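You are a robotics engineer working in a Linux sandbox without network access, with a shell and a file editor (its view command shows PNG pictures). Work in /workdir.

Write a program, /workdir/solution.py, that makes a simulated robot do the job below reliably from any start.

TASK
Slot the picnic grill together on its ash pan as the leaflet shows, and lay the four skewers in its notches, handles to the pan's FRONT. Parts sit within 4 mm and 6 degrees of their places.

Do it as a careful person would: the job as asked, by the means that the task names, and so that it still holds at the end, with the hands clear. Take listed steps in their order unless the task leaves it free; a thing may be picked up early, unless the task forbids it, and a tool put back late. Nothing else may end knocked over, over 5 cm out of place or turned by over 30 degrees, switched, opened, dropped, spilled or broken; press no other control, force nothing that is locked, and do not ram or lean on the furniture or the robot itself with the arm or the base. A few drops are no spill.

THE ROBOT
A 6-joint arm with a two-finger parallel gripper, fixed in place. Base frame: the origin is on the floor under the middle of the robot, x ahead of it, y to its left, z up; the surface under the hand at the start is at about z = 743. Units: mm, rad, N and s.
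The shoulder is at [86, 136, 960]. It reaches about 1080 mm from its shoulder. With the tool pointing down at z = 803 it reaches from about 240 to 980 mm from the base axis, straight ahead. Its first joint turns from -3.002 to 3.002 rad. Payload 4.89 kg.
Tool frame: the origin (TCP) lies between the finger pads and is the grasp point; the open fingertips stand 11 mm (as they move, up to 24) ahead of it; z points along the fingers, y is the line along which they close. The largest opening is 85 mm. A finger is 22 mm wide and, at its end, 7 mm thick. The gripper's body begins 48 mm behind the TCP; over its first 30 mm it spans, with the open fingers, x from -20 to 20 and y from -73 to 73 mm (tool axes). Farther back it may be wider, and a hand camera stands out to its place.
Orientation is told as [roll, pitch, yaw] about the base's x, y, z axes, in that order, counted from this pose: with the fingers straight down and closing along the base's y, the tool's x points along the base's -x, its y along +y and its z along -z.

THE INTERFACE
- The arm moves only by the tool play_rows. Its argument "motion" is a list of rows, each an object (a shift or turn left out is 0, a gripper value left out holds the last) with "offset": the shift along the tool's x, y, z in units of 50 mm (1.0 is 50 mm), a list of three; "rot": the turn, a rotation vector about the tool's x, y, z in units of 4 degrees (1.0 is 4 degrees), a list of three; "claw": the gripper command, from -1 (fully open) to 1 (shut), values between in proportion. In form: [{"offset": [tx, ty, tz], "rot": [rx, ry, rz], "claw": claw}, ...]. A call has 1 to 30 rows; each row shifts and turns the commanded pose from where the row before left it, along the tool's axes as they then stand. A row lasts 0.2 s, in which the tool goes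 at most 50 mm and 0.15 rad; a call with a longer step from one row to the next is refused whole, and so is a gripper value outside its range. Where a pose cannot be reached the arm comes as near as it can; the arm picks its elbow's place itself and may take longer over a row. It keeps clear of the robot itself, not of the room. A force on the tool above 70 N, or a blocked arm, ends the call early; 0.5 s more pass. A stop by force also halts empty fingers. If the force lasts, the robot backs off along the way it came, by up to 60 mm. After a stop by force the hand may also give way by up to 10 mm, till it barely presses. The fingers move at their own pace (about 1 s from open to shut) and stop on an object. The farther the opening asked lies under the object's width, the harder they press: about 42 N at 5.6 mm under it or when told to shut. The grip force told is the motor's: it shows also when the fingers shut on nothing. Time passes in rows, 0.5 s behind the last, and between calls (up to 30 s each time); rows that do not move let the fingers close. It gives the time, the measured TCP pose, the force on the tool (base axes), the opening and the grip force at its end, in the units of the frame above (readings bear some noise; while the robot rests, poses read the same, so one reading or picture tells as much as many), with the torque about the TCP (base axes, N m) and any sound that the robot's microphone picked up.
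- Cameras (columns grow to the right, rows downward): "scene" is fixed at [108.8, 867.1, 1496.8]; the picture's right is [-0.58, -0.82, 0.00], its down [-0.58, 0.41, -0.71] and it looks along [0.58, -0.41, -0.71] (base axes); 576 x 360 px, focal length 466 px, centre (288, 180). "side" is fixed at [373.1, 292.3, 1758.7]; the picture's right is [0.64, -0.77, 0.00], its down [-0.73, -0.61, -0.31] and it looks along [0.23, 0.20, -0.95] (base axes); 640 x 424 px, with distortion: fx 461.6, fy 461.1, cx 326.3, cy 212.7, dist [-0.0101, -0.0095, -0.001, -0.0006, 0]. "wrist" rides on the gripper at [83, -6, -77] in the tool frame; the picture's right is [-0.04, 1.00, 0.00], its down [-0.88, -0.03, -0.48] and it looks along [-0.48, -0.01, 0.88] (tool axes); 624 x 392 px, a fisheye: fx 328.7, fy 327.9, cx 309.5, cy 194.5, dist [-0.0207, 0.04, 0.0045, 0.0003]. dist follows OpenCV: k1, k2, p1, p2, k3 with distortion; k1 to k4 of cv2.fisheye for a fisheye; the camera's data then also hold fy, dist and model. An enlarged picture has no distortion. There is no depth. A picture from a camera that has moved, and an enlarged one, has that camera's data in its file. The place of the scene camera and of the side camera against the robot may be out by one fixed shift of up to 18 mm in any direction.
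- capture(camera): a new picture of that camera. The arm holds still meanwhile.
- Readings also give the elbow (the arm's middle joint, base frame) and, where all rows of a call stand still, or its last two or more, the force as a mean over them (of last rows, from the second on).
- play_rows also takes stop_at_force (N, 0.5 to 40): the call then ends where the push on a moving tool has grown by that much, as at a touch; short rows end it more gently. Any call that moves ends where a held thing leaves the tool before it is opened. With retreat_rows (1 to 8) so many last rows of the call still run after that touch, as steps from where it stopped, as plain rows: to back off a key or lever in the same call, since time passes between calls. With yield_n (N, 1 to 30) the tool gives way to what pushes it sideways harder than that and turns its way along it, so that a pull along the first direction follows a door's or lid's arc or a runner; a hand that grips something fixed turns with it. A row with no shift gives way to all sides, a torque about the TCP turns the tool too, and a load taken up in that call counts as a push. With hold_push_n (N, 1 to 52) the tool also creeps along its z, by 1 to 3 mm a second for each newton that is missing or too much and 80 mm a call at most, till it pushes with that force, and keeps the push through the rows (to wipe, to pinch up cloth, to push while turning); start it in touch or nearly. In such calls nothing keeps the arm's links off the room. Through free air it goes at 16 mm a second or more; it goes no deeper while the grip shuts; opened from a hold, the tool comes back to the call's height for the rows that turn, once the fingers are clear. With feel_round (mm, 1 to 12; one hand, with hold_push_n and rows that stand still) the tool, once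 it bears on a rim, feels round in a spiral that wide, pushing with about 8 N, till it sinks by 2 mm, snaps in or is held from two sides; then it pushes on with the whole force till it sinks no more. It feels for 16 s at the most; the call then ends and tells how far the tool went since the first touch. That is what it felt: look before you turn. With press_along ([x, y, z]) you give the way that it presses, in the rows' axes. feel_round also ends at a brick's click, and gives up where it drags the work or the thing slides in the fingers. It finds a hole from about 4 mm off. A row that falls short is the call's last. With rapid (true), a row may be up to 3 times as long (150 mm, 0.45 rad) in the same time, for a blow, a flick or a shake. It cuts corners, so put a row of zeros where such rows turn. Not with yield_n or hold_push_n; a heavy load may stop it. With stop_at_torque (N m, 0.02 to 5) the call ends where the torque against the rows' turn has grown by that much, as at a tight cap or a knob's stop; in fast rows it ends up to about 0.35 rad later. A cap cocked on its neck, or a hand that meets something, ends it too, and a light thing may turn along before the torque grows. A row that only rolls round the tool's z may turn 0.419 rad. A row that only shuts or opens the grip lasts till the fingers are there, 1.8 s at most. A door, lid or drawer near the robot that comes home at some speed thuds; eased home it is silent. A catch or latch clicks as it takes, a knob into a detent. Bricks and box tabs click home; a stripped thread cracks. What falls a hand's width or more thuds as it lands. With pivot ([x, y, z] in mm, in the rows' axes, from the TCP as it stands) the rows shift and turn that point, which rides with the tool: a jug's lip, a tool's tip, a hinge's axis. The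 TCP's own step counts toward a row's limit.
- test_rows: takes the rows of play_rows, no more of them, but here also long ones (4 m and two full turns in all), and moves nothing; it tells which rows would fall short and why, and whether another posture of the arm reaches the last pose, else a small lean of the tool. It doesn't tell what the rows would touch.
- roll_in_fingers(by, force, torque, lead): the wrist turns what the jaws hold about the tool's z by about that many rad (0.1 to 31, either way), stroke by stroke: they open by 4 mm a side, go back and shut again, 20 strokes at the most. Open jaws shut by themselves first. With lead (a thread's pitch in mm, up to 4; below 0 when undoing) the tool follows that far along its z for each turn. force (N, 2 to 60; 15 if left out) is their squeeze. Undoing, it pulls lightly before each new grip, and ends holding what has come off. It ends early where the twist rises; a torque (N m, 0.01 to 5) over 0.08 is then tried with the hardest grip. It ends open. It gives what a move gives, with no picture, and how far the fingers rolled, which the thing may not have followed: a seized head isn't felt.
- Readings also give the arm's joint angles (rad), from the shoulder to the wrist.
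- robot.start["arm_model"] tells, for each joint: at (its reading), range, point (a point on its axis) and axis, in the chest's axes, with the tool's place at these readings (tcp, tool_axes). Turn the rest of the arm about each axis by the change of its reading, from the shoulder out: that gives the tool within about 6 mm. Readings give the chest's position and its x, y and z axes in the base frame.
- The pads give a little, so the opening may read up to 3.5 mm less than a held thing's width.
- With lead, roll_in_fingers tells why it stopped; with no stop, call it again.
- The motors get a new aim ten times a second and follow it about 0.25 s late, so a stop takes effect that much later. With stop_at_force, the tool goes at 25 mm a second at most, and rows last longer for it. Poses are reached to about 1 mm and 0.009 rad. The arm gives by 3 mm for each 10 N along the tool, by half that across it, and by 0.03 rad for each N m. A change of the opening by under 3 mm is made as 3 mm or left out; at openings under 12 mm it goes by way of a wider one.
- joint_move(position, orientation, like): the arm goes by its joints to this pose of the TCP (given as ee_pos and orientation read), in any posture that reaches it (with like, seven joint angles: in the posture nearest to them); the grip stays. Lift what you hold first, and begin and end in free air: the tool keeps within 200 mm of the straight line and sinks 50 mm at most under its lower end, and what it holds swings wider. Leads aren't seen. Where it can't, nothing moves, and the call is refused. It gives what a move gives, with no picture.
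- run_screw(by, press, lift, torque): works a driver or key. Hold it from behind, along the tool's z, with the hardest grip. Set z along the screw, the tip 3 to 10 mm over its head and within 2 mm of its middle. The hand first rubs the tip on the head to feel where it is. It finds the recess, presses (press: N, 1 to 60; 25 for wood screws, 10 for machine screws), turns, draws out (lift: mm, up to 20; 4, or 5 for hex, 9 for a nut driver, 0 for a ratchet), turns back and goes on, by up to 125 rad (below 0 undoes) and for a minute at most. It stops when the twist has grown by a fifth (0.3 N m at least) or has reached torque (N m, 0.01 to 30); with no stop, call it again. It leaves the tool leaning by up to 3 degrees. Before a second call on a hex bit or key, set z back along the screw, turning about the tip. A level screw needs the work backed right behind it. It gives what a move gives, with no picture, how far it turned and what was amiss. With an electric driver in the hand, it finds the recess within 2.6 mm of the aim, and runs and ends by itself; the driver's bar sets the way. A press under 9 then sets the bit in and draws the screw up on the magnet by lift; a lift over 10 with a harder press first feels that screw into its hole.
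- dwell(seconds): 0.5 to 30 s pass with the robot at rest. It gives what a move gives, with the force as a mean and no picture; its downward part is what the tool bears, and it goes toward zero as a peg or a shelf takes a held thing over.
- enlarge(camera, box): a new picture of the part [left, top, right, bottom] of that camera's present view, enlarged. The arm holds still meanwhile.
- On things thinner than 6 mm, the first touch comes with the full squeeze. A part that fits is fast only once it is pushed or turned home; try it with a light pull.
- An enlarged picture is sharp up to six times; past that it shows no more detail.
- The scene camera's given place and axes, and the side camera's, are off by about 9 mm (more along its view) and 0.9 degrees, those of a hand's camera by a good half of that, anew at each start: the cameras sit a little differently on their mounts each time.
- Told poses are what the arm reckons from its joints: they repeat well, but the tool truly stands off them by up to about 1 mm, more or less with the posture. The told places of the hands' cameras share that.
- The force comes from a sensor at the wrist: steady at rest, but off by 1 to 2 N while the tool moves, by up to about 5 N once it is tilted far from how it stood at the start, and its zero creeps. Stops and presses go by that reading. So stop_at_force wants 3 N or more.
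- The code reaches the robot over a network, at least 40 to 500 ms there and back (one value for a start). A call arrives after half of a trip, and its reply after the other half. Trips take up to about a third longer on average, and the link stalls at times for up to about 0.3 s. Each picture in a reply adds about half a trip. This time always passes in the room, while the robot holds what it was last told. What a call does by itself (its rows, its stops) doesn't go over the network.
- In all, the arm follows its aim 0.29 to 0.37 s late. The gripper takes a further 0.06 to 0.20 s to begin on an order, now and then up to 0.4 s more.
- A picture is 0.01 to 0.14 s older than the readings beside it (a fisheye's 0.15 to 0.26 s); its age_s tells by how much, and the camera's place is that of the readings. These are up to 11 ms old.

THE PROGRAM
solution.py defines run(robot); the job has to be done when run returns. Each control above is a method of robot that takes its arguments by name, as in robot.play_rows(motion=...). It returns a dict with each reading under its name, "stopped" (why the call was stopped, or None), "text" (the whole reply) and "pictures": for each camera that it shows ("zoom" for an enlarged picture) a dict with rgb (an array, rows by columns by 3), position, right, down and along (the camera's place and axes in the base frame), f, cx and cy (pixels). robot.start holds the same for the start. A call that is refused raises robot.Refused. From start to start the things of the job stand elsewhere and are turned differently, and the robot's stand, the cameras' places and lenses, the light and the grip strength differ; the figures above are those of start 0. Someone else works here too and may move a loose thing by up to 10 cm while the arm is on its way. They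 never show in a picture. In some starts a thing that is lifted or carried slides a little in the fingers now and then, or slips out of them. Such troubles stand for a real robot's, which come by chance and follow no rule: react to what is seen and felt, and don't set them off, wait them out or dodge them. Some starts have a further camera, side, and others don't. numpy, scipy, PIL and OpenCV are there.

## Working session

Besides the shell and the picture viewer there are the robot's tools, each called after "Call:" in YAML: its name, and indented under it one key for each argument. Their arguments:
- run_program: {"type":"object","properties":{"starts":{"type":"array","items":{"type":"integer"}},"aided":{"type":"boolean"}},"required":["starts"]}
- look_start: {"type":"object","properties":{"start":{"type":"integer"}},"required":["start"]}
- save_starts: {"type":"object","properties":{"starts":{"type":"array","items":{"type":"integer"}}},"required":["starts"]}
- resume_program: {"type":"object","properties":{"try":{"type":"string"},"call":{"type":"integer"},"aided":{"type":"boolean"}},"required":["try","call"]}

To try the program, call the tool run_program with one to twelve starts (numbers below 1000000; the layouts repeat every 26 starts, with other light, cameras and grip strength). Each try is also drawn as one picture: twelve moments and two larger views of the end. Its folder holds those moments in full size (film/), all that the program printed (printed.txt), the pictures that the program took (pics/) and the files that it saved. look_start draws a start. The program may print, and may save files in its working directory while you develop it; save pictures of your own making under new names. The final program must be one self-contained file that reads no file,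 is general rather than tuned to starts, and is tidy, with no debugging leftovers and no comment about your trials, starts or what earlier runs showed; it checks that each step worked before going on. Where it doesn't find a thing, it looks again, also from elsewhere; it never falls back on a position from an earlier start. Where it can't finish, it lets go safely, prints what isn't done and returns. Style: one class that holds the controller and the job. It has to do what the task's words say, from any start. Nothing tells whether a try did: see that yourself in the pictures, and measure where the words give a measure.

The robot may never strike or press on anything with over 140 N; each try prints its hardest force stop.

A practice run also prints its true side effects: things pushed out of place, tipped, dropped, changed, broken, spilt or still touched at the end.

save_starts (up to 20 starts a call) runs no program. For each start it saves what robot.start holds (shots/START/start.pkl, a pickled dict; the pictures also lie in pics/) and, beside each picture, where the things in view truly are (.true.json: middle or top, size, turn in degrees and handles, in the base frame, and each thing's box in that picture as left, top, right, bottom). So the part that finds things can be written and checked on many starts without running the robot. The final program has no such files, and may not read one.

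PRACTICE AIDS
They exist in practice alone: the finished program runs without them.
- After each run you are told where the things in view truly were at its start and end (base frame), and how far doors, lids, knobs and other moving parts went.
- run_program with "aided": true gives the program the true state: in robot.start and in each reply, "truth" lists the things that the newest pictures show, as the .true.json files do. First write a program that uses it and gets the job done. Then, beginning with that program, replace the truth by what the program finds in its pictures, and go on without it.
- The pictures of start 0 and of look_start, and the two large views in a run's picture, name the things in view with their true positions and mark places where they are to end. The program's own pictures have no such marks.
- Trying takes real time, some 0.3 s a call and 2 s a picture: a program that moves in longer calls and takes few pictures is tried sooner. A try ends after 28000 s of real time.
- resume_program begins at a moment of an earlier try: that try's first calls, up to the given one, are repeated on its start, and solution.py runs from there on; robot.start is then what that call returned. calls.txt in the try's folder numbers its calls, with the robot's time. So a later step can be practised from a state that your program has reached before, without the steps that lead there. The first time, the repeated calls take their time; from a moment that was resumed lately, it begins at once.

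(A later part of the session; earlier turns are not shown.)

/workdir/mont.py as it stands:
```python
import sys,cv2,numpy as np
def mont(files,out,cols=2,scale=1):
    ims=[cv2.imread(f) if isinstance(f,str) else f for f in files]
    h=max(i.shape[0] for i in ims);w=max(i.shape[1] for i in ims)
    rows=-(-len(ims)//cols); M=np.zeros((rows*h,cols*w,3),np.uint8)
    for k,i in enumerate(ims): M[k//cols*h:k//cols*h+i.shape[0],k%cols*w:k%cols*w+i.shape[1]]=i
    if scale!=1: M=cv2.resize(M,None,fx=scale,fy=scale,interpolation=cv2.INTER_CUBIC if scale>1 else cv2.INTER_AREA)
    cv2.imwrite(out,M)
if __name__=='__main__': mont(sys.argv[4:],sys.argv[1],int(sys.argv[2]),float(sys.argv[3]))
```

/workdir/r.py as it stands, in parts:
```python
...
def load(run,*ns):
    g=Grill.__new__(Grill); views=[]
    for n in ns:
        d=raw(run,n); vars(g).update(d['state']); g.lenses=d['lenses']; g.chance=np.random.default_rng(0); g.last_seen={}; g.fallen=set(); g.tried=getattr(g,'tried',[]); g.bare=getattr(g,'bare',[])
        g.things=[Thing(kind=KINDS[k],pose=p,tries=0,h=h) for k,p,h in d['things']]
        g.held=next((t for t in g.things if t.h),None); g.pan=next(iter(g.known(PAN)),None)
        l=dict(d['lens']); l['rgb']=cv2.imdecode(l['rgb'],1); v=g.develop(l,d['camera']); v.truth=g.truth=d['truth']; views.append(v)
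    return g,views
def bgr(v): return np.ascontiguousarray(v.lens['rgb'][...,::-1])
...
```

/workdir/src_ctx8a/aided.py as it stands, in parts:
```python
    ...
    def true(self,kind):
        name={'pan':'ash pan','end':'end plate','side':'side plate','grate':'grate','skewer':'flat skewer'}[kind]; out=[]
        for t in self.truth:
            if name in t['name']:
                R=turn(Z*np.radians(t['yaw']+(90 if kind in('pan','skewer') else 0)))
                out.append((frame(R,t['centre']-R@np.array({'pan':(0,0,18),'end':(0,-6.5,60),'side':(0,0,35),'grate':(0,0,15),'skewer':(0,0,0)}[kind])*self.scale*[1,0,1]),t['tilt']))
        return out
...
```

```bash
cd /workdir && cat src/b_shapes.py && cat src/z_debug.py && cat mkr.py
```

```text
def corners(box):
    return np.array(list(product(*box)), float)


def gaps(points, boxes):
    """How far each point is from the nearest of the boxes; below zero inside one."""
    low, high = np.array(boxes, np.float32).T[..., None].copy()
    points = points.T[:, None].astype(np.float32, order="C")
    beyond = np.maximum(low - points, points - high)
    return (np.sqrt((np.maximum(beyond, 0) ** 2).sum(0)) + np.minimum(beyond.max(0), 0)).min(0)


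def mirrored(half):
    return half + [(-u, v) for u, v in half[::-1]]


def oblong(u0, u1, v0, v1):
    return [(u0, v0), (u1, v0), (u1, v1), (u0, v1)]


def hole(u, v):
    return oblong(u - 4, u + 4, v - 4, v + 4)[::-1]


def sheet(loops, up, level, thickness, colour, radius=0.0, brighter=0, step=5.0):
    """Samples of the edges of a sheet that lies along x and up; its stuff is to the left of each loop.

    A row holds: point, tangent, outward direction, half the thickness as a vector, the edge's
    radius, its colour, and whether the picture has to get brighter outward.
    """
    through, rows = Y + Z - up, []
    for loop in loops:
        points = [u * X + v * up + level * through for u, v in loop]
        for a, b in zip(points, points[1:] + points[:1]):
            along, n = unit(b - a), max(1, int(np.linalg.norm(b - a) / step))
            outward = (along @ up) * X - (along @ X) * up
            rows += [[*(a + (i + 0.5) / n * (b - a)), *along, *outward, *through * thickness / 2,
                      radius, colour, brighter] for i in range(n)]
    return rows


def about(point, vector):
    """The turn about a point by a rotation vector."""
    return frame(turn(vector), point - turn(vector) @ point)


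def moves(jogs, point=np.zeros(3)):
    """The moves that turn about the point by the first three numbers of each jog, and shift by the last three."""
    T = np.tile(np.eye(4), (len(jogs), 1, 1))
    T[:, :3, :3] = turn(jogs[:, :3])
    T[:, :3, 3] = jogs[:, 3:] + point - T[:, :3, :3] @ point
    return T


def shape(name, edges, faces, boxes, twin=None, lookalikes=()):
    """A kind of thing: its edges, spots of known colour, the boxes that it fills, the axis of the half turn
    that leaves it the same, and the moves that leave it looking nearly the same."""
    edges, boxes = np.array(edges), np.array(boxes, float)
    bounds = np.stack([boxes[:, :, 0].min(0), boxes[:, :, 1].max(0)], 1)
    cloud = np.vstack([corners([np.linspace(a, b, int((b - a) / 5) + 2) for a, b in box]) for box in boxes])
    return Thing(name=name, edges=edges, faces=np.array(faces, float), boxes=boxes, cloud=cloud,
                 corners=corners(bounds), middle=bounds.mean(1), lookalikes=lookalikes,
                 twins=[np.eye(4)] + ([] if twin is None else [frame(turn(twin * np.pi))]))


# The kit as the leaflet draws it, in mm. Its true size is measured as one common scale.
PAN = shape("ash pan",
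            sheet([oblong(-87.7, 87.7, -132.7, 132.7), oblong(-89.3, 89.3, -134.3, 134.3)[::-1]],
                  Y, 12, 0, GREY, brighter=1, step=9)
            + sheet([oblong(-84.3, 84.3, -129.3, 129.3)[::-1]], Y, 4, 0, GREY, brighter=1, step=20)
            + [row for y in (-105, 105) for row in
               sheet([oblong(52, 78.4, 4, 36), oblong(-78.4, -52, 4, 36)], Z, y, 9, GREY, brighter=1)],
            [(x, y, 4, GREY) for x in (-70, 0, 70) for y in (-120, -60, 0, 60, 120)],
            [[(-90, 90), (-135, 135), (0, 4)]]
            + [[x, (-135, 135), (0, 12)] for x in ((-90, -87), (87, 90))]
            + [[(-90, 90), y, (0, 12)] for y in ((-135, -132), (132, 135))]
            + [[x, (y - 4.5, y + 4.5), (0, 36)] for x in ((-78.4, -52), (52, 78.4)) for y in (-105, 105)], Z)
END = shape("end plate",
            sheet([mirrored([(31, 41), (46, 0), (72, 0), (75, 4), (75, 41), (85, 41), (85, 114), (82, 120), (73.5, 120),
                             (70, 114), (70, 85), (66, 85), (66, 114), (62.5, 120)])]
                  + [hole(x, 98.5) for x in (-20, 0, 20)], Z, 0, 2, BLACK, brighter=1)
            + sheet([oblong(-50, 50, -14, -1.2)], Y, 55, 0, GREY),
            [(x, 0, z, BLACK) for x in (-77, -55, -33, 33, 55, 77) for z in (62, 80, 108)]
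            + [(x, 0, 33, BLACK) for x in (-65, -45, 45, 65)],
            [[(-85, 85), (-1, 1), (40, 120)], [(-75, -38), (-1, 1), (0, 40)], [(38, 75), (-1, 1), (0, 40)],
             [(-50, 50), (-14, -1), (53, 55)]],
            None, [HALF_TURN] + [about(120 * Z, tip * X) for tip in (-0.1, 0.1)])
SIDE = shape("side plate",
             sheet([mirrored([(99.5, 0), (103.5, 6), (103.5, 35), (106.5, 35), (106.5, 6), (110.5, 0), (119, 0),
                              (122, 6), (122, 64), (119, 70), (79.5, 70), (76.5, 61), (67.5, 61), (64.5, 70),
                              (31.5, 70), (28.5, 61), (19.5, 61), (16.5, 70)])]
                   + [hole(x, 20) for x in range(-72, 73, 24)], Z, 0, 2, RED),
             [(x, 0, z, RED) for x in (-115, -88, -60, -36, -12, 12, 36, 60, 88, 115) for z in (30, 52)],
             [[(-122, 122), (-1, 1), (0, 70)]], Z, [about(70 * Z, tip * X) for tip in (-0.2, -0.1, 0.1, 0.2)])
GRATE = shape("grate",
              sheet([oblong(-102, 102, -65, 65)]
                    + [oblong(x - 3, x + 3, -48, 48)[::-1] for x in (-90, -72, -54, -36, 36, 54, 72, 90)],
                    Y, 1, 2, GREY, step=8)
              + sheet([oblong(-20, 20, 2, 30)], Z, 0, 4, BLACK, step=8),
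              [(x, y, 2, GREY) for x in (-97, -63, -25, 25, 63, 97) for y in (-56, 0, 56)],
              [[(-102, 102), (-65, 65), (0, 2)], [(-20, 20), (-2, 2), (2, 30)]],
              Z, [frame(p=shift) for shift in (-5 * Y, 5 * Y, -18 * X, 18 * X)]
              + [about(k * 96 * X, -k * 0.28 * Y) for k in (-1, 1)])
SKEWER = shape("skewer",
               [row for row in sheet([oblong(-122, -70, -0.1, 0.1)], Y, 0, 0, BROWN, radius=7, step=2.5) if row[3]]
               + [row for row in sheet([oblong(-126, -66, -4, 4)], Y, 0, 9, BROWN, step=1.3) if row[4]]
               + [row for row in sheet([[(-66, -4), (114, -4), (126, -1), (126, 1), (114, 4), (-66, 4)]], Y, 0, 2, GREY)
                  if row[0] > -66],
               [(x, 0, 0, BROWN) for x in range(-123, -67, 3)] + [(x, 0, 0, GREY) for x in range(-62, 124, 8)],
               [[(-126, -66), (-7, 7), (-7, 7)], [(-66, 126), (-4, 4), (-1, 1)]],
               X, [about(-96 * X, vector) for vector in (-0.07 * Y, 0.07 * Y, *np.outer((-1, 1, 2), X) * np.pi / 4)]
               + [frame(p=shift) for shift in (-5 * X, 5 * X)])
BLOCKS = [[(x - 12, x + 12), (y - 12.5, y + 12.5), (8, 33)] for x in (-60, 60) for y in (-97.5, -32.5, 32.5, 97.5)]
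RACK = shape("plate rack",
             sheet([oblong(-150, 150, -140, 140)], Y, 4, 8, WOOD, step=8)
             + sheet([oblong(*x, *y) for x, y, _ in BLOCKS], Y, 18, 20, WOOD, step=12),
             [(x, y, 8, WOOD) for x in (-140, -90, 0, 90, 140) for y in (-130, -65, 0, 65, 130)],
             [[(-150, 150), (-140, 140), (4, 8)]] + BLOCKS, Z, [frame(p=shift) for shift in (-65 * Y, 65 * Y)])

# The leaflet's steps: where the parts of each kind sit on the pan, whose x runs from its FRONT to its back.
SEATS = {END: [frame(p=(0, 105, 4)), HALF_TURN @ frame(p=(0, 105, 4))],
         SIDE: [frame(turn(Z * np.pi / 2), (x, 0, 54)) for x in (68, -68)],
         GRATE: [frame(turn(Z * np.pi / 2), (0, 0, 59))],
         SKEWER: [frame(p=(-22, y, 116)) for y in (72, 24, -24, -72)]}
RISE = {END: 50, SIDE: 88, GRATE: 85, SKEWER: 35}
COUNT = {PAN: 1, **{kind: len(seats) for kind, seats in SEATS.items()}}
CONVINCING = {PAN: 0.42, RACK: 0.25, END: 0.42, SIDE: 0.42, GRATE: 0.55, SKEWER: 0.52}


def camera_frame(picture):
    axes = np.stack([picture["right"], picture["down"], picture["along"]], 1)
    return frame(Rotation.from_matrix(axes).as_matrix(), picture["position"])


def pixels(picture, points):
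    """Where points, given in the camera's axes, lie in its picture."""
    flat = points[:, :2] / np.maximum(points[:, 2:], 1.0)
    if picture.get("model") == "fisheye":
        r = np.linalg.norm(flat, axis=1, keepdims=True) + 1e-12
        flat = flat / r * np.arctan(r) * np.polyval([*picture["dist"][::-1], 1], np.arctan(r) ** 2)
    return flat * [picture["f"], picture.get("fy", picture["f"])] + [picture["cx"], picture["cy"]]


def hue(colours):
    """The typical ratio of each channel of these colours to their green."""
    return np.median((colours + 1.0) / (colours[:, 1:2] + 1.0), 0)


def fingertips(opening):
    """How far the fingertips stand ahead of the TCP."""
    return 24 - 13 * (max(opening, 0) / 85) ** 2.3


def paired(boxes):
    return boxes + [[x, (-y[1], -y[0]), z] for x, y, z in boxes]


def gripper_boxes(opening):
    """The boxes that the gripper fills, in the tool frame."""
    y, tip = opening / 2, fingertips(opening)
    finger = [[(-11, 11), (y, y + 7), (tip - 38, tip)], [(-8, 8), (y + 7, y + 13), (tip - 38, tip - 6)],
              [(-15, 15), (y + 3, y + 36), (tip - 54, tip - 38)], [(-18, 18), (y / 2 + 4, y / 2 + 53), (-48, tip - 54)]]
    return paired(finger) + [[(-20, 20), (-66 - y / 6, 66 + y / 6), (-78, -48)], [(-40, 40), (-60, 60), (-100, -72)],
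                             [(-42, 42), (-42, 42), (-290, -100)], [(40, 115), (-36, 36), (-115, -62)]]




def outline(opening):
    """The outermost points of the gripper, in the tool frame."""
    return np.vstack([corners(box) for box in gripper_boxes(opening)])


def lean(pose):
    """How far a plate in this pose has tipped about its bottom edge, or a skewer about its length."""
    return np.arctan2(pose[2, 1], pose[2, 2])


def handy(tool):
    """Whether the hand points steeply enough down, and the wrist stays away from the back of the table."""
    return tool[2, 2] < -0.5 and tool[0, 2] > -0.55


def release(way):
    """How far the fingers open to let go of a grip."""
    return min(way.opening, way.width + 20)


def cramp(room):
    """The cost of working with this little room."""
    return max(0.0, 4 - room) ** 2 / 6


# ---- practice only
import pickle, time, traceback
LOG = open("log.txt", "w", buffering=1)
STATE = Thing(t=0, n=0, calls=0, truth=[], depth=0, quiet=0, reply={})
def log(*a):
    print(f"{STATE.t:.0f}#{STATE.calls}", *a, file=LOG)
def fm(v, d=1):
    return "[" + " ".join(f"{x:.{d}f}" for x in v) + "]"
def terr(g, th):
    c = g.points(th, th.kind.middle)
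    l = [t for t in STATE.truth if {'skewer': 'flat skewer'}.get(th.kind.name, th.kind.name) in t['name']]
    o = f"{th.kind.name[:3]} s{getattr(th, 'support', 0):.2f} t{np.degrees(np.arccos(np.clip(th.pose[2, 2], -1, 1))):.0f}"
    if not l: return o + " @" + fm(c, 0)
    t = min(l, key=lambda t: np.linalg.norm(c - t['centre'])); per = 360 if th.kind in (END, SKEWER) else 180
    dy = (np.degrees(np.arctan2(th.pose[1, 0], th.pose[0, 0])) - t['yaw'] - (90 if th.kind in (PAN, SKEWER, RACK) else 0) + per / 2) % per - per / 2
    return o + f"/{t['tilt']} e{fm(c - t['centre'])} y{dy:.1f}"
def wrap(name, after=None, quiet=False):
    f = getattr(Grill, name)
    def w(g, *a, **k):
        t0 = time.process_time(); r = f(g, *a, **k); dt = time.process_time() - t0
        try: m = after(g, r, *a)
        except Exception as e: m = "dbgerr " + repr(e)
        if m is not None: log(name, m, f"cpu{dt:.0f}" if dt > 8 else "")
        return r
    setattr(Grill, name, w)
def dump(g, view, points, camera="wrist"):
    STATE.n += 1
    lens = dict(view.lens); lens["rgb"] = cv2.imencode(".png", lens["rgb"])[1]
    st = {k: v for k, v in vars(g).items() if k not in ("robot", "lenses", "things", "pan", "rack", "held", "last_seen", "chance", "fallen")}
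    pickle.dump(dict(lens=lens, camera=camera, state=st, truth=STATE.truth, call=STATE.calls,
                     lenses={c: {k: v for k, v in l.items() if k != "rgb"} for c, l in g.lenses.items()},
                     things=[(t.kind.name, t.pose, t is g.held) for t in g.things]), open(f"v{STATE.n:03d}.pkl", "wb"))
def seat_err(g, th):
    E = min((inv(s) @ th.pose @ tw for s in g.seats(th.kind) for tw in th.kind.twins), key=lambda E: np.linalg.norm(E[:3, 3]) + angle(E, np.eye(4)))
    return f"seat{fm(E[:3, 3])} a{np.degrees(angle(E, np.eye(4))):.1f}" if np.linalg.norm(E[:3, 3]) < 50 else ""
wrap("shoot", dump)
wrap("find", lambda g, r, kind, views, *a: f"v{STATE.n} {kind.name} " + "; ".join(terr(g, t) for t in r))
wrap("calibrate", lambda g, r, *a: f"{bool(r)} scale {g.scale:.3f} table {g.table:.1f} " + "; ".join(terr(g, t) for t in g.things)
     + str([(round(t['size'][0] / 270, 3), t['foot_top_z'][0]) for t in STATE.truth if 'ash' in t['name']]))
wrap("enlist", lambda g, r, c: f"v{STATE.n} {c} {c in g.watchers} {fm(g.camera_error[c][:3, 3])} {fm(np.degrees(twist(g.camera_error[c])))}")
wrap("find_front", lambda g, r: f"v{STATE.n} {fm(g.pan.pose[:3, 0], 2)} {fm(g.pan.pose[:3, 3])}")
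wrap("confirm", lambda g, r, th, *v: f"v{STATE.n} {r} {terr(g, th)} {seat_err(g, th) if th.kind in SEATS else ''}")
wrap("take", lambda g, r, p: f"{p.thing.kind.name} {r} cost {p.cost:.1f} G{fm(p.grip[:3, 3], 0)} z{fm(p.grip[:3, 2], 2)} lean {lean(p.thing.pose):.2f} to {lean(p.pose):.2f} goal {lean(p.goal):.2f} open {p.opening:.0f} spare {g.spare(p.pose @ p.grip):.0f} "
     f"off{fm((inv(p.pose @ p.grip) @ g.tool)[:3, 3])} w{g.width} g{STATE.reply.get('gripper_force')} F{fm(g.force)}")
wrap("fingers", lambda g, r, o: f"shut {g.width}" if o == 0 and not 1.7 < g.width < 2.4 and not g.held else None)
wrap("lift", lambda g, r, p: None if r else f"{r} F{fm(g.force)}")
wrap("ease_out", lambda g, r, rest, away: fm((g.tool - rest)[:3, 3]) + fm(g.force))
wrap("grill_stands", lambda g, r, v: None if r else f"v{STATE.n} {r}")
wrap("find_bare", lambda g, r: str(len(g.bare)))
wrap("effort", lambda g, r, th, *a: f"{r:.1f}" if not g.on_pan() or g.missing(END) < 0 else None)
wrap("strain", lambda g, r, *a: fm(r[0]) + fm(r[1], 2) + fm(g.tool[:3, 3]) if g.held and g.held.kind is not SKEWER else None)
Grill.force = property(lambda g: g.wrench[0])
import sys
wrap("plan", lambda g, r, th, *a: None if r or sys._getframe(2).f_code.co_name == "effort" else f"NONE {len(a)} {terr(g, th)}")
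wrap("drag", lambda g, r, p: f"cost {p.cost:.1f} by {fm((p.goal - p.pose)[:3, 3], 0)}")
wrap("check_grip", lambda g, r: f"v{STATE.n} " + (f"{terr(g, g.held)} G{fm(g.grip[:3, 3])} z{fm(g.grip[:3, 2], 2)}" if g.held else "lost"))
wrap("put", lambda g, r, p: f"{r} left{fm((g.tool - p.goal @ g.grip)[:3, 3])} F{fm(g.force)} held {bool(g.held)}")
wrap("travel", lambda g, r, goal, *a: None if r else f"STOP {fm((g.tool - goal)[:3, 3], 0)} F{fm(g.force)}")
wrap("feel", lambda g, r, goal, *a: None if r or np.linalg.norm((g.tool - goal)[:3, 3]) < 9 else f"STOP {fm((g.tool - goal)[:3, 3], 0)} F{fm(g.force)} M{STATE.reply.get('moment')}")
for name in ("draw_rack",):
    wrap(name, lambda g, r, *a: str(r))
KNOWN = ('t', 'ee_pos', 'orientation', 'wrist_force', 'moment', 'width', 'gripper_force', 'joint angles', 'elbow', 'chest position', 'chest axes', 'mean force', "joints allow a turn about the tool's z of", 'stops so far')
def run(robot):
    class W:
        start, Refused = robot.start, robot.Refused
        def __getattr__(s, n):
            def call(**k):
                o = getattr(robot, n)(**k); STATE.calls += 1
                STATE.t = o.get('t', STATE.t)
                if o.get('truth') and n == 'enlarge': STATE.truth = o['truth']
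                if n != 'enlarge':
                    STATE.reply = o
                    ex = [l[:110] for l in o['text'].split('\n') if l.split(':')[0] not in KNOWN and "row's line" not in l]
                    if ex: log('!!', ex, o['ee_pos'])
                return o
            return call
    g = Grill(W())
    try: g.job()
    except Exception: log(traceback.format_exc()); print(traceback.format_exc()[-600:])
    if robot.start.get('truth'):
        pickle.dump(STATE.truth, open("end.pkl", "wb"))
    import resource; log("END cpu", round(time.process_time()), "mem", resource.getrusage(0).ru_maxrss // 1000)
# resume practice: python3 mkr.py run view fetches
import sys,os
run,view,n=sys.argv[1:4]
open('x_resume.py','w').write(f'''

def _survey(g):
    KINDS={{k.name:k for k in (PAN,END,SIDE,GRATE,SKEWER,RACK)}}
    d=pickle.load(open('/workdir/runs/{run}/v{int(view):03d}.pkl','rb'))
    keep={{k:getattr(g,k) for k in ('tool','aim','width','elbow','wrench','opening')}}
    vars(g).update(d['state']); vars(g).update(keep)
    g.things=[Thing(kind=KINDS[k],pose=p,tries=0) for k,p,h in d['things']]; g.pan=g.known(PAN)[0]
    for k in SEATS:
        if g.known(k): g.last_seen[k]=g.known(k)[-1].pose[:3,3]
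Grill.survey=_survey; Grill.make_room=lambda g:None
_run=run
def run(robot):
    d=pickle.load(open('/workdir/shots/{run.split("start")[1]}/start.pkl','rb'))
    r=robot.dwell(seconds=0.5)
    class R:
        start={{**d,**r,'pictures':d['pictures']}}; Refused=robot.Refused
        def __getattr__(s,n): return getattr(robot,n)
    _run(R())
_fetch=Grill.fetch
def fetch(g,kind):
    STATE.depth+=1
    if STATE.depth>{n}: raise RuntimeError('enough')
    _fetch(g,kind)
Grill.fetch=fetch
def _rel(g,r,*a):
    T=[t for c in g.lenses for t in g.robot.enlarge(camera=c,box=[0,0,*g.lenses[c]['rgb'].shape[1::-1]])['truth']]
    return str({{t['name']:(t['centre'],t['yaw']) for t in T if 'board' in t['name'] or 'grate' in t['name']}})
wrap('ease_out',_rel)
''')
os.system('python3 mk.py x_resume.py')
```

```bash
cd /workdir && cat src/e_look.py
```

```text
    # ------------------------------------------------------------------ looking round

    def shoot(self, points, camera="wrist"):
        """A view of these points, enlarged."""
        lens = self.lenses[camera]
        size = np.array(lens["rgb"].shape[1::-1])
        told = self.tool @ self.mount if camera == "wrist" else camera_frame(lens)
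        uv = pixels(lens, at(inv(told @ self.camera_error[camera]), points))
        low = np.clip(uv.min(0) - 15, 0, size - 80)
        high = np.clip(uv.max(0) + 15, low + 80, size)
        reply = self.robot.enlarge(camera=camera, box=[int(v) for v in (*low, *high)])
        return self.develop(reply["pictures"]["zoom"], camera)

    def stand(self, eye, target, floor):
        """A tool pose that puts the hand's camera at the eye, or as near as may be, looking at the target."""
        sight, bulk, roll = unit(self.mount[:3, :3] @ [0, -0.1, 1]), self.bulk(), self.posture(self.tool)[1]
        for _ in range(40):
            R = Rotation.align_vectors([unit(target - eye)], [sight])[0].as_matrix()
            options = []
            for axes in R @ turn(np.outer(np.radians(range(0, 360, 10)), sight)):
                pose, slant = frame(axes, eye - axes @ self.mount[:3, 3]), np.arccos(-axes[2, 2])
                pose[2, 3] += max(0, self.table + floor - at(pose, bulk)[:, 2].min())
                if slant < 0.9 and self.spare(pose) > 15:
                    options.append((3 * slant ** 2 + 0.3 * abs(self.posture(pose)[1] - roll), pose))
            if options:
                return min(options, key=lambda option: option[0])[1]
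            eye = eye + 20 * unit(self.shoulder + 520 * unit((target - self.shoulder) * FLAT + 100 * Y) + 200 * Z - eye)
        raise RuntimeError("there is no place to look from")

    def look(self, points, *offsets, floor=HEADROOM + 15):
        """Views of the points from the hand, with its camera at these offsets from their middle."""
        middle, views = (points.min(0) + points.max(0)) / 2, []
        for offset in offsets:
            self.travel(self.stand(middle + offset, middle, floor))
            if not self.held:
                self.fingers(85)
            views.append(self.shoot(points))
        return views

    def region(self, spot, half):
        x, y = spot[:2]
        return corners([(x - half, x + half), (y - half, y + half), (self.table + 20, self.table + 50)])

    def colours_at(self, view, points):
        uv = pixels(view.lens, at(inv(self.eye(view)), points)).astype(np.float32)
        return cv2.remap(view.lens["rgb"], uv[None], None, cv2.INTER_LINEAR, borderMode=cv2.BORDER_REPLICATE)[0]

    def calibrate(self, spot):
        """Measures the hand camera's true place roughly on the grate at this spot. Gives the views, if they served."""
        offsets = (-140, 0, 360), (0, 150, 170), (40, 0, 220), (-150, -30, 160)
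        views = self.look(self.region(spot, 105), *offsets, floor=70)
        grate, matches = None, []
        for view in views:
            self.things = []
            for found in self.find(GRATE, [view], 1, 0.4):
                grate = grate or found
                if found.pose[:3, 0] @ grate.pose[:3, 0] < 0:
                    found.pose = found.pose @ HALF_TURN
                self.fit(found, [view])
                matches += [SimpleNamespace(**{**vars(match), "thing": grate})
                            for match in self.matches([found], [view], 1.2)]
        if len(matches) >= 3:
            self.things = [grate]
            self.adjust({grate: views}, self.solve([grate], matches, FREE, "wrist", scatter=20))
            if self.fit(grate, views, ()) > 0.7 and abs(self.scale - 1) < 0.15:
                self.right_end = grate.pose[1, 3] - 175
                self.tint["wrist"] = hue(self.colours_at(views[0], self.points(grate, GRATE.faces[:, :3])))
                return {grate: views}
        self.things, self.scale, self.camera_error["wrist"] = [], 1.0, np.eye(4)
        return {}

    def adjust(self, sightings, moved=0.0):
        """Refines the hand camera's place, the kit's scale and the table's height on things, each with its views."""
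        for reach in (3, 2, 1.5):
            matches = [match for thing, views in sightings.items() for match in self.matches([thing], views, reach)]
            moved = self.solve(list(sightings), matches, FREE, "wrist", moved, 0.8)
        self.table = self.known(GRATE)[0].pose[2, 3] - BOARD * self.scale

    def enlist(self, camera):
        """Measures a fixed camera's true place on the known things, so that it can watch what the hand holds."""
        groups = [self.known(PAN), self.known(GRATE), self.known(END) + self.known(SIDE)]
        pairs = [(thing, view) for group in groups if group
                 for view in [self.shoot(np.vstack([self.points(thing) for thing in group]), camera)]
                 for thing in group]
        self.camera_error[camera], moved = inv(self.best_move(pairs, pairs[0][1].told, [0.012] * 3 + [14] * 3)), 0.0
        for reach in (5, 4, 3, 2, 2):
            matches = [match for thing, view in pairs for match in self.matches([thing], [view], reach)]
            moved = self.solve(self.things, matches, [1e-6] * 6, camera, moved)
        if sum(match.close.sum() for match in matches) > 0.35 * sum(len(match.seen) for match in matches) + 20:
            self.watchers.append(camera)

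    def missing(self, kind):
        return COUNT[kind] - len(self.known(kind))

    def search(self, kinds, hint, patience=12):
        """Looks for the missing things of these kinds, ever farther from the hint. Gives the finds and their views."""
        grid, sightings = corners([(480, 640, 800), range(-200, 901, 180), [self.table]]), {}
        grid = grid[self.on_bench(grid) & (grid[:, 1] > self.right_end)]
        for spot in [hint, *sorted(grid, key=lambda spot: np.linalg.norm((spot - hint) * (2, 1, 0)))][:patience]:
            if not any(self.missing(kind) for kind in kinds):
                break
            views = self.look(self.region(spot, 140), *AROUND)
            for kind in kinds:
                sightings.update(dict.fromkeys(self.find(kind, views, self.missing(kind), CONVINCING[kind]), views))
        return sightings

    def find_kit(self):
        """Finds the grate, the pan and the plates, and calibrates the hand's camera on them."""
        for x in (660, 580, 740):
            views = [self.look(self.region((x, y), 280), (-140, 0, 480))[0] for y in (600, 300, 0)]
            grates = self.find(GRATE, views[1:], 1, 0.3)
            if grates and (sightings := self.calibrate(grates[0].pose[:3, 3])):
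                break
        else:
            raise RuntimeError("the grate wasn't found")
        spot = self.things[0].pose[:3, 3]
        for kinds in ([PAN], [SIDE, END]):
            spot = spot + 330 * Y
            for rough in self.find(kinds[0], views, 1, 0.25):
                self.things.remove(rough)
                spot = rough.pose[:3, 3] + (END in kinds) * 70 * Y
            sightings.update(self.search(kinds, spot, 4 if self.pan else 12))
            if not self.known(PAN):
                raise RuntimeError("the ash pan wasn't found")
            self.pan = self.known(PAN)[0]
        plates = [plate.pose for plate in self.known(END) + self.known(SIDE)]
        if not plates:
            raise RuntimeError("the plates weren't found")
        views = sightings.pop(self.pan)
        self.adjust(sightings)
        spot = np.mean(plates, 0)[:3, 3] * FLAT + self.table * Z
        self.rack = Thing(kind=RACK, pose=frame(turn(Z * np.arctan2(plates[0][1, 0], plates[0][0, 0])), spot))
        self.last_seen = {END: spot, SIDE: spot}
        self.pan.pose[2, 3] = self.table
        self.fit(self.pan, views, (2, 1.5))

    def survey(self):
        """Finds the things of the job."""
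        self.find_kit()
        grate, = self.known(GRATE)
        self.last_seen[SKEWER] = grate.pose[:3, 3] - 135 * self.away(grate)
        self.search([SKEWER], self.last_seen[SKEWER], 2)
        self.find_bare()
        self.find_front()
        self.travel(self.home)
        for camera in sorted(self.lenses.keys() - {"wrist"}):
            self.enlist(camera)

    def away(self, grate):
        """The level direction across the grate that leads away from the pan."""
        return unit(grate.pose[:3, 1] * FLAT) * np.sign(grate.pose[:3, 1] @ (grate.pose - self.pan.pose)[:3, 3])

    def find_bare(self):
        """Notes the places beside the board where there is bare table for a skewer to be laid on."""
        grate, = self.known(GRATE)
        away = self.away(grate)
        spot = (grate.pose[:3, 3] + 128 * away) * FLAT + self.table * Z
        beside = frame(np.stack([np.cross(Z, away), -away, Z], 1), spot)
        view, = self.look(at(beside, corners([(-140, 140), (-40, 40), [0]])), (-30, 150, 330))
        for place in (shifted(beside, -18 * away), shifted(beside, 18 * away)):
            colours = self.colours_at(view, at(place, corners([range(-140, 140, 2), range(-20, 20, 2), [0]])))
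            patches = np.log(1 + colours.reshape(28, 5, 4, 5, 3).mean((1, 3)))
            if max(abs(np.diff(patches, axis=axis)).max() for axis in (0, 1)) < 0.15:
                self.bare.append(shifted(place, 12 * Z))

    def find_front(self):
        """Turns the pan's frame so that its x points away from the lettered wall."""
        if self.pan.pose[0, 0] < 0:
            self.pan.pose = self.pan.pose @ HALF_TURN
        wall = self.points(self.pan, corners([[-89.5], np.linspace(-54, 54, 216), np.linspace(4.5, 9, 4)]))
        for offset in ((-170, 0, 190), (-200, 60, 170), (-140, -60, 200)):
            view, = self.look(wall, self.pan.pose[:3, :3] @ offset, floor=80)
            light = self.colours_at(view, wall).mean(1).reshape(3, -1, 4)
            left, middle, right = abs(np.diff(light, axis=1)).mean((1, 2))
            if middle > left + right:
                return
        self.pan.pose = self.pan.pose @ HALF_TURN

    def confirm(self, thing, views, sure=False):
        """Fits a known thing to new views. One that they don't show is forgotten, unless it is sure to be there."""
        before = thing.pose
        self.fit(thing, views, (12, 8, 5))
        self.best_fit(thing, [before, thing.pose], views)
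        if self.settle(thing, views) > CONVINCING[thing.kind] - 0.1 and self.apart(thing) or sure:
            return True
        thing.pose = before
        self.forget(thing)
        return False

    def forget(self, thing):
        """Gives up what is known of a thing's pose, so that it is searched for anew."""
        self.things.remove(thing)
        self.last_seen[thing.kind] = self.points(thing, thing.kind.middle)
        self.fallen |= {thing.kind} & SEATS.keys()

    def locate(self, thing):
        """Looks closely at a thing from two places where little hides it. Tells whether it is still there."""
        across = unit(np.cross(Z, thing.pose[:3, 0]))
        edges, middle = self.points(thing, thing.kind.edges[:, :3]), self.points(thing, thing.kind.middle)
        others = [other for other in self.things if other is not thing]
        offsets = {side: 255 * Z - 40 * X + side * across for side in (-220, -140, -80, 80, 140, 220)}
        merit = {side: 1 - self.covered(edges, middle + offset, others).mean()
                 - abs(offset[1] + 30) / 1500 - abs(side) / 3000 for side, offset in offsets.items()}
        pairs = [(a, b) for a in offsets for b in offsets if b - a > 130]
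        sides = max(pairs, key=lambda pair: merit[pair[0]] + merit[pair[1]])
        there = self.confirm(thing, self.look(self.points(thing), *(offsets[side] for side in sides)))
        if not there or np.linalg.norm(self.points(thing, thing.kind.middle) - middle) > 4:
            for other in self.loose(thing.kind):
                if other is not thing:
                    self.forget(other)
            self.search([thing.kind], middle, 1)
        return there

    def review_rack(self):
        """Looks at where the rack is and how the plates on it stand now."""
        spot = self.rack.pose[:3, 3]
        views = self.look(self.region(spot, 175), *AROUND)
        for kind in (SIDE, END):
            for plate in self.loose(kind):
                if np.linalg.norm((plate.pose[:3, 3] - spot) * FLAT) < 150:
                    self.confirm(plate, views)
            self.find(kind, views, self.missing(kind), CONVINCING[kind])
        if self.rack not in self.things:
            self.things.append(self.rack)
        self.follow([self.rack], views)
        self.confirm(self.rack, views)

    def over_pan(self, point):
        return (abs(at(inv(self.pan.pose), point)[:2]) < self.scale * np.array([90, 125])).all()

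    def on_pan(self):
        return [thing for thing in self.things
                if thing not in (self.pan, self.held) and self.over_pan(self.points(thing, thing.kind.middle))]

    def grill_stands(self, views):
        """Whether the views show the grill where it was last seen, as far as they show it at all."""
        return self.agreement([self.pan] + self.on_pan(), views, 0.5) > -5

    def inspect(self, kind):
        """Looks at the grill: where the pan is now, and the things of this kind that are on it."""
        on_pan, grill = self.on_pan(), corners([(-140, 100), (-135, 135), (0, 110)])
        for _ in range(3):
            views = self.look(self.points(self.pan, grill), (-170, -200, 290), (0, 0, 330))
            if self.grill_stands(views) or not self.follow([self.pan] + on_pan, views):
                break
        before = self.pan.pose
        if not self.confirm(self.pan, views, self.grill_stands(views)):
            self.search([PAN], before[:3, 3])
            if not self.known(PAN):
                raise RuntimeError("the ash pan can't be seen any more")
            self.pan = self.known(PAN)[0]
            self.pan.pose = min((self.pan.pose @ twin for twin in PAN.twins), key=lambda pose: angle(pose, before))
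        for thing in on_pan:
            thing.pose = self.pan.pose @ inv(before) @ thing.pose
        for thing in on_pan:
            if thing.kind is kind:
                self.confirm(thing, views)

    def showing(self, thing):
        """Nearby tool poses in which a fixed camera has a good sight of the held thing; the best first."""
        options, middle, bulk = [], self.points(thing, thing.kind.middle), self.bulk()
        for camera, yaw, slant in product(self.watchers, (0, -0.5, 0.5, -1, 1), (0, -0.25, 0.25, -0.5, 0.5)):
            pose = about(middle, Z * yaw) @ about(middle, thing.pose[:3, 0] * slant) @ self.tool
            if yaw or slant:
                pose[2, 3] += max(0, self.table + HEADROOM - at(pose, bulk)[:, 2].min())
            ray = unit(self.lenses[camera]["position"] - middle)
            facing = abs(ray @ pose[:3, 1])
            wrist = at(pose, -self.hand_length * Z)
            arm = np.vstack([np.linspace(at(pose, -150 * Z), wrist, 4), np.linspace(wrist, self.elbow, 8)]) - middle
            beside = np.linalg.norm(np.cross(arm, ray), axis=1).min()
            if self.spare(pose) > 15 and pose[0, 2] > -0.55:
                cost = abs(yaw) + abs(slant) + 8 * max(0, 0.45 - facing) + max(0, 130 - beside) / 40
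                options.append((cost, camera, pose))
        return [option[1:] for option in sorted(options, key=lambda option: option[0])]

    def check_grip(self):
        """Measures how the held thing sits in the fingers now."""
        thing = self.held
        for camera, pose in self.showing(thing)[:9:3]:
            if angle(pose, self.tool) > 0.05 and not self.travel(pose):
                return
            views = [self.shoot(self.points(thing), camera)]
            if thing.kind in (GRATE, SKEWER):
                views.append(self.shoot(self.points(thing)))
            expected = self.points(thing)
            slides = [frame(turn(Y * swing), -drop * self.tool[2, :3] * (X + Z))
                      for swing, drop in product((0, -0.12, 0.12, -0.3, 0.3, -0.55, 0.55), (0, 9))]
            slides.append(self.best_move([*product([thing], views)], self.tool, [0, 0.5, 0, 10, 0, 14]))
            poses = [self.tool @ slide @ inv(self.grip) for slide in slides]
            support = self.best_fit(thing, poses, views, (8, 5, 3, 2), [0.003, 0.15, 0.003, 10, 0.3, 10])
            slide = inv(self.tool) @ thing.pose @ self.grip
            slid = np.linalg.norm(self.points(thing) - expected, axis=1).max() > 2.5
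            if support > (0.48 if slid else 0.35):
                if slid:
                    self.grip = self.grip @ inv(frame(turn(twist(slide) * Y), slide[:3, 3] * (X + Z)))
                return
            thing.pose = self.tool @ inv(self.grip)
```

```bash
cd /workdir && ls runs | tail -20 && grep -n "ease_out\|take grate\|!!" runs/041_start286/log.txt | cut -c1-200 | head -60; for s in 282 285 290 308 311; do echo == $s; grep -c "ease_out" runs/041_start$s/log.txt; done; ls runs/041_start286 | head -20
```

```text
033_start252
034_start252
035_start252
036_start252
037_start259
037_start260
037_start261
037_start262
037_start263
037_start264
037_start265
037_start266
039_start259
040_start259
041_start282
041_start285
041_start286
041_start290
041_start308
041_start311
63:592#218 take grate True cost 0.2 G[0 0 29] z[0.00 0.00 -1.00] lean 0.02 to 0.02 goal -0.00 open 24 spare 180 off[0.5 -0.9 -1.5] w4.1 g19.7 F[0.4 -1.1 0.5] 
65:782#259 !! ['stopped in row 11: the held thing left the tool; the commanded pose is now the measured one'] [704.0, 47.6, 782.1]
67:785#261 ease_out [4.6 -14.9 -0.6][0.3 0.7 0.6] 
69:985#304 !! ['stopped in row 11: the held thing left the tool; the commanded pose is now the measured one'] [707.0, 32.4, 781.0]
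71:988#306 ease_out [4.1 -15.4 -0.4][0.1 2.1 0.8] 
73:1192#349 !! ['stopped in row 13: the held thing left the tool; the commanded pose is now the measured one'] [706.3, 31.8, 783.4]
75:1196#351 ease_out [4.6 -15.7 0.1][0.5 1.9 0.7] 
77:1360#388 !! ['stopped in row 13: the held thing left the tool; the commanded pose is now the measured one'] [706.8, 32.7, 783.0]
79:1363#390 ease_out [5.7 -14.6 0.1][0.4 0.8 0.3] 
81:1516#425 !! ['stopped in row 12: the held thing left the tool; the commanded pose is now the measured one'] [706.7, 33.8, 781.8]
83:1520#427 ease_out [5.5 -14.3 0.3][0.3 1.6 0.4] 
85:1686#464 !! ['stopped in row 12: the held thing left the tool; the commanded pose is now the measured one'] [706.8, 33.2, 782.0]
87:1690#466 ease_out [5.2 -15.2 -0.4][0.2 0.4 0.1] 
89:1856#503 !! ['stopped in row 13: the held thing left the tool; the commanded pose is now the measured one'] [706.8, 33.0, 783.1]
91:1860#505 ease_out [4.6 -15.7 -0.2][-0.2 2.0 0.5] 
93:2000#538 !! ['stopped in row 12: the held thing left the tool; the commanded pose is now the measured one'] [706.0, 32.2, 781.7]
95:2003#540 ease_out [4.9 -15.9 -0.3][-0.4 1.5 0.6] 
97:2144#573 !! ['stopped in row 12: the held thing left the tool; the commanded pose is now the measured one'] [708.3, 30.6, 783.5]
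99:2148#575 ease_out [5.1 -16.8 0.7][-0.4 -1.2 0.2] 
101:2288#608 !! ['stopped in row 11: the held thing left the tool; the commanded pose is now the measured one'] [707.0, 32.4, 781.1]
103:2291#610 ease_out [4.8 -16.1 -0.3][-0.2 -0.2 0.7] 
105:2432#643 !! ['stopped in row 12: the held thing left the tool; the commanded pose is now the measured one'] [705.5, 32.3, 781.9]
107:2435#645 ease_out [3.8 -15.8 0.1][-0.0 -1.1 0.9] 
109:2590#680 !! ['stopped in row 11: the held thing left the tool; the commanded pose is now the measured one'] [706.4, 31.7, 780.2]
111:2593#682 ease_out [4.8 -16.8 0.2][-0.7 -0.7 1.0] 
113:2734#715 !! ['stopped in row 12: the held thing left the tool; the commanded pose is now the measured one'] [705.9, 33.8, 782.2]
115:2737#717 ease_out [3.9 -15.3 0.0][-1.6 -1.0 0.7] 
117:2889#752 !! ['stopped in row 12: the held thing left the tool; the commanded pose is now the measured one'] [706.9, 32.0, 783.4]
119:2892#754 ease_out [4.6 -16.5 0.1][-0.6 -0.7 0.6] 
128:2984#793 take grate True cost 0.2 G[0 0 29] z[0.00 0.00 -1.00] lean -0.04 to -0.04 goal -0.00 open 24 spare 165 off[-2.4 -0.8 -0.1] w4.1 g19.9 F[-1.3 3.0 1.1] 
130:3121#826 !! ['stopped in row 13: the held thing left the tool; the commanded pose is now the measured one'] [748.3, 29.9, 783.5]
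132:3124#828 ease_out [11.0 -11.9 -0.7][-0.3 0.2 0.8] 
134:3263#861 !! ['stopped in row 12: the held thing left the tool; the commanded pose is now the measured one'] [753.1, 17.3, 782.0]
136:3266#863 ease_out [11.0 -12.6 -0.6][-1.0 2.2 0.9] 
== 282
2
== 285
4
== 290
7
== 308
2
== 311
4
calls.txt
end.pkl
film
film.png
log.txt
pics
printed.txt
solution.py
v001.pkl
v002.pkl
v003.pkl
v004.pkl
v005.pkl
v006.pkl
v007.pkl
v008.pkl
v009.pkl
v010.pkl
v011.pkl
v012.pkl
```

```bash
cd /workdir && ls shots | tr '\n' ' '; ls shots/260 shots/260/pics; python3 -c "
import json,glob
for f in sorted(glob.glob('shots/260/**/*.true.json',recursive=True))[:1]:
    d=json.load(open(f))
    for t in (d if isinstance(d,list) else d.get('things',d)): print(t)
"; cat v.py zm.py
```

```text
0 1 10 1000 1001 1002 1003 1004 1005 1006 1007 1008 1009 1010 1011 104 105 11 12 13 14 15 16 17 18 19 2 20 21 22 23 24 25 252 259 26 260 264 27 3 4 5 52 53 6 7 78 79 8 9 shots/260:
pics
start.pkl

shots/260/pics:
000_scene.json
000_scene.png
000_scene.true.json
000_side.json
000_side.png
000_side.true.json
000_wrist.json
000_wrist.png
000_wrist.true.json
{'name': 'steel ash pan', 'centre': [692.0, 452.0, 762.0], 'size': [283.0, 189.0, 38.0], 'yaw': -81.0, 'tilt': 0, 'foot_top_z': [743.0, 780.0], 'box': [265, 172, 396, 280]}
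{'name': 'black end plate', 'centre': [623.0, 859.0, 814.0], 'size': [178.0, 16.0, 126.0], 'yaw': -173.0, 'tilt': 5, 'foot_top_z': [751.0, 878.0], 'box': [394, 94, 455, 153]}
{'name': 'red side plate', 'centre': [612.0, 725.0, 789.0], 'size': [256.0, 2.0, 73.0], 'yaw': 162.0, 'tilt': 0, 'foot_top_z': [752.0, 825.0], 'box': [362, 112, 413, 170]}
{'name': 'black end plate', 'centre': [632.0, 791.0, 814.0], 'size': [178.0, 16.0, 126.0], 'yaw': -173.0, 'tilt': 5, 'foot_top_z': [751.0, 878.0], 'box': [379, 103, 442, 165]}
{'name': 'red side plate', 'centre': [650.0, 654.0, 789.0], 'size': [256.0, 2.0, 73.0], 'yaw': -173.0, 'tilt': 0, 'foot_top_z': [752.0, 825.0], 'box': [339, 134, 423, 197]}
{'name': 'fire grate', 'centre': [700.0, 70.0, 767.0], 'size': [214.0, 137.0, 31.0], 'yaw': 5.0, 'tilt': 1, 'foot_top_z': [750.0, 784.0], 'box': [136, 261, 254, 360]}
{'name': 'flat skewer', 'centre': [637.0, 273.0, 748.0], 'size': [15.0, 264.0, 15.0], 'yaw': -85.0, 'tilt': 2, 'foot_top_z': [736.0, 759.0], 'box': [223, 210, 299, 281]}
{'name': 'flat skewer', 'centre': [687.0, 212.0, 765.0], 'size': [15.0, 264.0, 15.0], 'yaw': -85.0, 'tilt': 0, 'foot_top_z': [758.0, 773.0], 'box': [211, 231, 292, 309]}
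{'name': 'flat skewer', 'centre': [690.0, 181.0, 765.0], 'size': [15.0, 264.0, 15.0], 'yaw': -85.0, 'tilt': 0, 'foot_top_z': [758.0, 773.0], 'box': [200, 238, 280, 319]}
{'name': 'flat skewer', 'centre': [693.0, 149.0, 765.0], 'size': [15.0, 264.0, 15.0], 'yaw': -85.0, 'tilt': 0, 'foot_top_z': [758.0, 773.0], 'box': [188, 246, 267, 330]}
from r import *
ims=[]
for a in sys.argv[2:]:
    s,n=a.split(':'); run=f'{sys.argv[1]}_start{s}'
    if int(n)<0: n=len(glob.glob(f'runs/{run}/v*.pkl'))+1+int(n)
    g,(v,)=load(run,int(n)); im=draw(g,v,[t for t in g.things if t.kind in (END,SIDE,SKEWER,GRATE)]); cv2.putText(im,f'{s}:{n}',(8,30),0,1,(0,255,255),2); ims.append(im)
mont(ims,'/workdir/pics/a.png',min(3,len(ims)),0.7 if len(ims)>2 else 1)
# montage of a run's enlarged pictures: run, first call, last call
import sys,glob,cv2
from mont import mont
d='runs/'+sys.argv[1]; F=sorted(glob.glob(d+'/pics/*zoom.png'),key=lambda f:int(f.split('/')[-1].split('_')[0])); C=[l.split() for l in open(d+'/calls.txt') if 'enlarge' in l]
ims=[]
for f,c in zip(F,C):
    if int(sys.argv[2])<=int(c[0])<=int(sys.argv[3]):
        i=cv2.imread(f); s=min(300/i.shape[1],220/i.shape[0]); i=cv2.resize(i,None,fx=s,fy=s,interpolation=cv2.INTER_AREA)
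        cv2.putText(i,c[0],(3,15),0,0.5,(0,255,255),2); ims.append(i)
mont(ims,'pics/a.png',5)
```

```bash
cd /workdir && sed -n 55,63p runs/041_start286/log.txt | cut -c1-160; sed -n 119,128p runs/041_start286/log.txt | cut -c1-160; cat r.py | head -40
```

```text
499#185 strain [-0.3 -0.1 -4.0][0.03 -0.08 -0.03][651.0 653.7 832.9] 
528#193 check_grip v46 sid s0.80 t29/29 e[-0.5 -0.1 1.8] y0.4 G[-0.3 0.0 45.6] z[-0.18 0.00 -0.98] 
545#198 put True left[0.4 -0.1 0.6] F[-1.0 0.2 -2.1] held True 
558#206 confirm v48 True ash s0.52 t0/0 e[-0.9 -1.5 0.6] y-0.5  
558#206 confirm v48 True sid s0.70 t0/0 e[-0.3 -0.8 1.0] y0.4 seat[-1.0 -0.6 0.3] a0.1 
558#206 confirm v48 True sid s0.71 t0/0 e[-1.0 -0.6 0.1] y0.3 seat[-0.7 -0.7 -0.6] a0.3 
568#210 confirm v50 True gra s0.91 t1/1 e[-0.2 0.0 1.6] y0.3  
592#218 fingers shut 4.1 
592#218 take grate True cost 0.2 G[0 0 29] z[0.00 0.00 -1.00] lean 0.02 to 0.02 goal -0.00 open 24 spare 180 off[0.5 -0.9 -1.5] w4.1 g19.7 F[0.4 -1.1 0.5] 
2892#754 ease_out [4.6 -16.5 0.1][-0.6 -0.7 0.6] 
2893#755 lift False F[-1.3 -1.5 0.7] 
2914#764 grill_stands v52 False 
2922#768 confirm v54 True ash s0.46 t0/0 e[-1.7 -1.1 0.6] y-0.2  
2932#772 confirm v56 False gra s0.16 t1/2 e[-25.2 -8.9 -0.3] y-24.5  
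2943#778 find v59 grate gra s0.83 t3/2 e[-1.2 0.6 2.0] y-0.4 
2958#782 confirm v61 True ash s0.53 t0/0 e[-1.3 -1.0 0.5] y-0.2  
2967#786 confirm v63 True gra s0.90 t2/2 e[-0.6 0.7 2.0] y-0.4  
2984#793 fingers shut 4.1 
2984#793 take grate True cost 0.2 G[0 0 29] z[0.00 0.00 -1.00] lean -0.04 to -0.04 goal -0.00 open 24 spare 165 off[-2.4 -0.8 -0.1] w4.1 g19.9 F[-1.3 3.0 1.1] 
# offline restore of a logged view
import pickle,glob,sys,cv2,numpy as np,time
from mont import mont
exec(open('/workdir/clean.py').read())
KINDS={k.name:k for k in (PAN,END,SIDE,GRATE,SKEWER,RACK)}
def raw(run,n): return pickle.load(open(f'/workdir/runs/{run}/v{n:03d}.pkl','rb'))
def load(run,*ns):
    g=Grill.__new__(Grill); views=[]
    for n in ns:
        d=raw(run,n); vars(g).update(d['state']); g.lenses=d['lenses']; g.chance=np.random.default_rng(0); g.last_seen={}; g.fallen=set(); g.tried=getattr(g,'tried',[]); g.bare=getattr(g,'bare',[])
        g.things=[Thing(kind=KINDS[k],pose=p,tries=0,h=h) for k,p,h in d['things']]
        g.held=next((t for t in g.things if t.h),None); g.pan=next(iter(g.known(PAN)),None)
        l=dict(d['lens']); l['rgb']=cv2.imdecode(l['rgb'],1); v=g.develop(l,d['camera']); v.truth=g.truth=d['truth']; views.append(v)
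    return g,views
def bgr(v): return np.ascontiguousarray(v.lens['rgb'][...,::-1])
def fm(v,d=1): return "["+" ".join(f"{x:.{d}f}" for x in v)+"]"
def tru(truth,kind): return [t for t in truth if {'skewer':'flat skewer'}.get(kind.name,kind.name) in t['name']]
def terr(g,th):
    c=g.points(th,th.kind.middle); l=tru(g.truth,th.kind)
    o=f"{th.kind.name[:3]} s{getattr(th,'support',0):.2f} t{np.degrees(np.arccos(np.clip(th.pose[2,2],-1,1))):.0f}"
    if not l: return o
    t=min(l,key=lambda t:np.linalg.norm(c-t['centre'])); per=360 if th.kind in(END,SKEWER) else 180
    dy=(np.degrees(np.arctan2(th.pose[1,0],th.pose[0,0]))-t['yaw']-(90 if th.kind in(PAN,SKEWER,RACK) else 0)+per/2)%per-per/2
    return o+f"/{t['tilt']} e{fm(c-t['centre'])} y{dy:.1f}"
def draw(g,v,things=None):
    im=bgr(v).copy(); im[v.hidden>0]//=2; im[v.hidden>0,0]+=60
    for th in g.things if things is None else things:
        m=g.match(th,v,1.2)
        if not m: continue
        ok=set(m.found[m.close]); uv=pixels(v.lens,at(inv(g.eye(v)),g.points(th,th.kind.edges[m.seen,:3])))
        for i,p in zip(m.seen,uv): cv2.circle(im,tuple((p*8).astype(int).tolist()),9,(0,255,0) if i in ok else (255,0,255),-1,cv2.LINE_AA,3)
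    return im
if __name__=='__main__':
    ims=[]
    for n in sys.argv[2:]:
        g,(v,)=load(sys.argv[1],int(n)); ims.append(draw(g,v))
    mont(ims,'/workdir/pics/a.png',min(3,len(ims)),0.75 if len(ims)>2 else 1)
```

```bash
cd /workdir && python3 - <<'E'
from r import *
ims=[]
for n in (49,50,62,63):
    g,(v,)=load('041_start286',n); ims.append(bgr(v))
mont(ims,'/workdir/pics/a.png',2,1)
E
```

```text
(no output)
```

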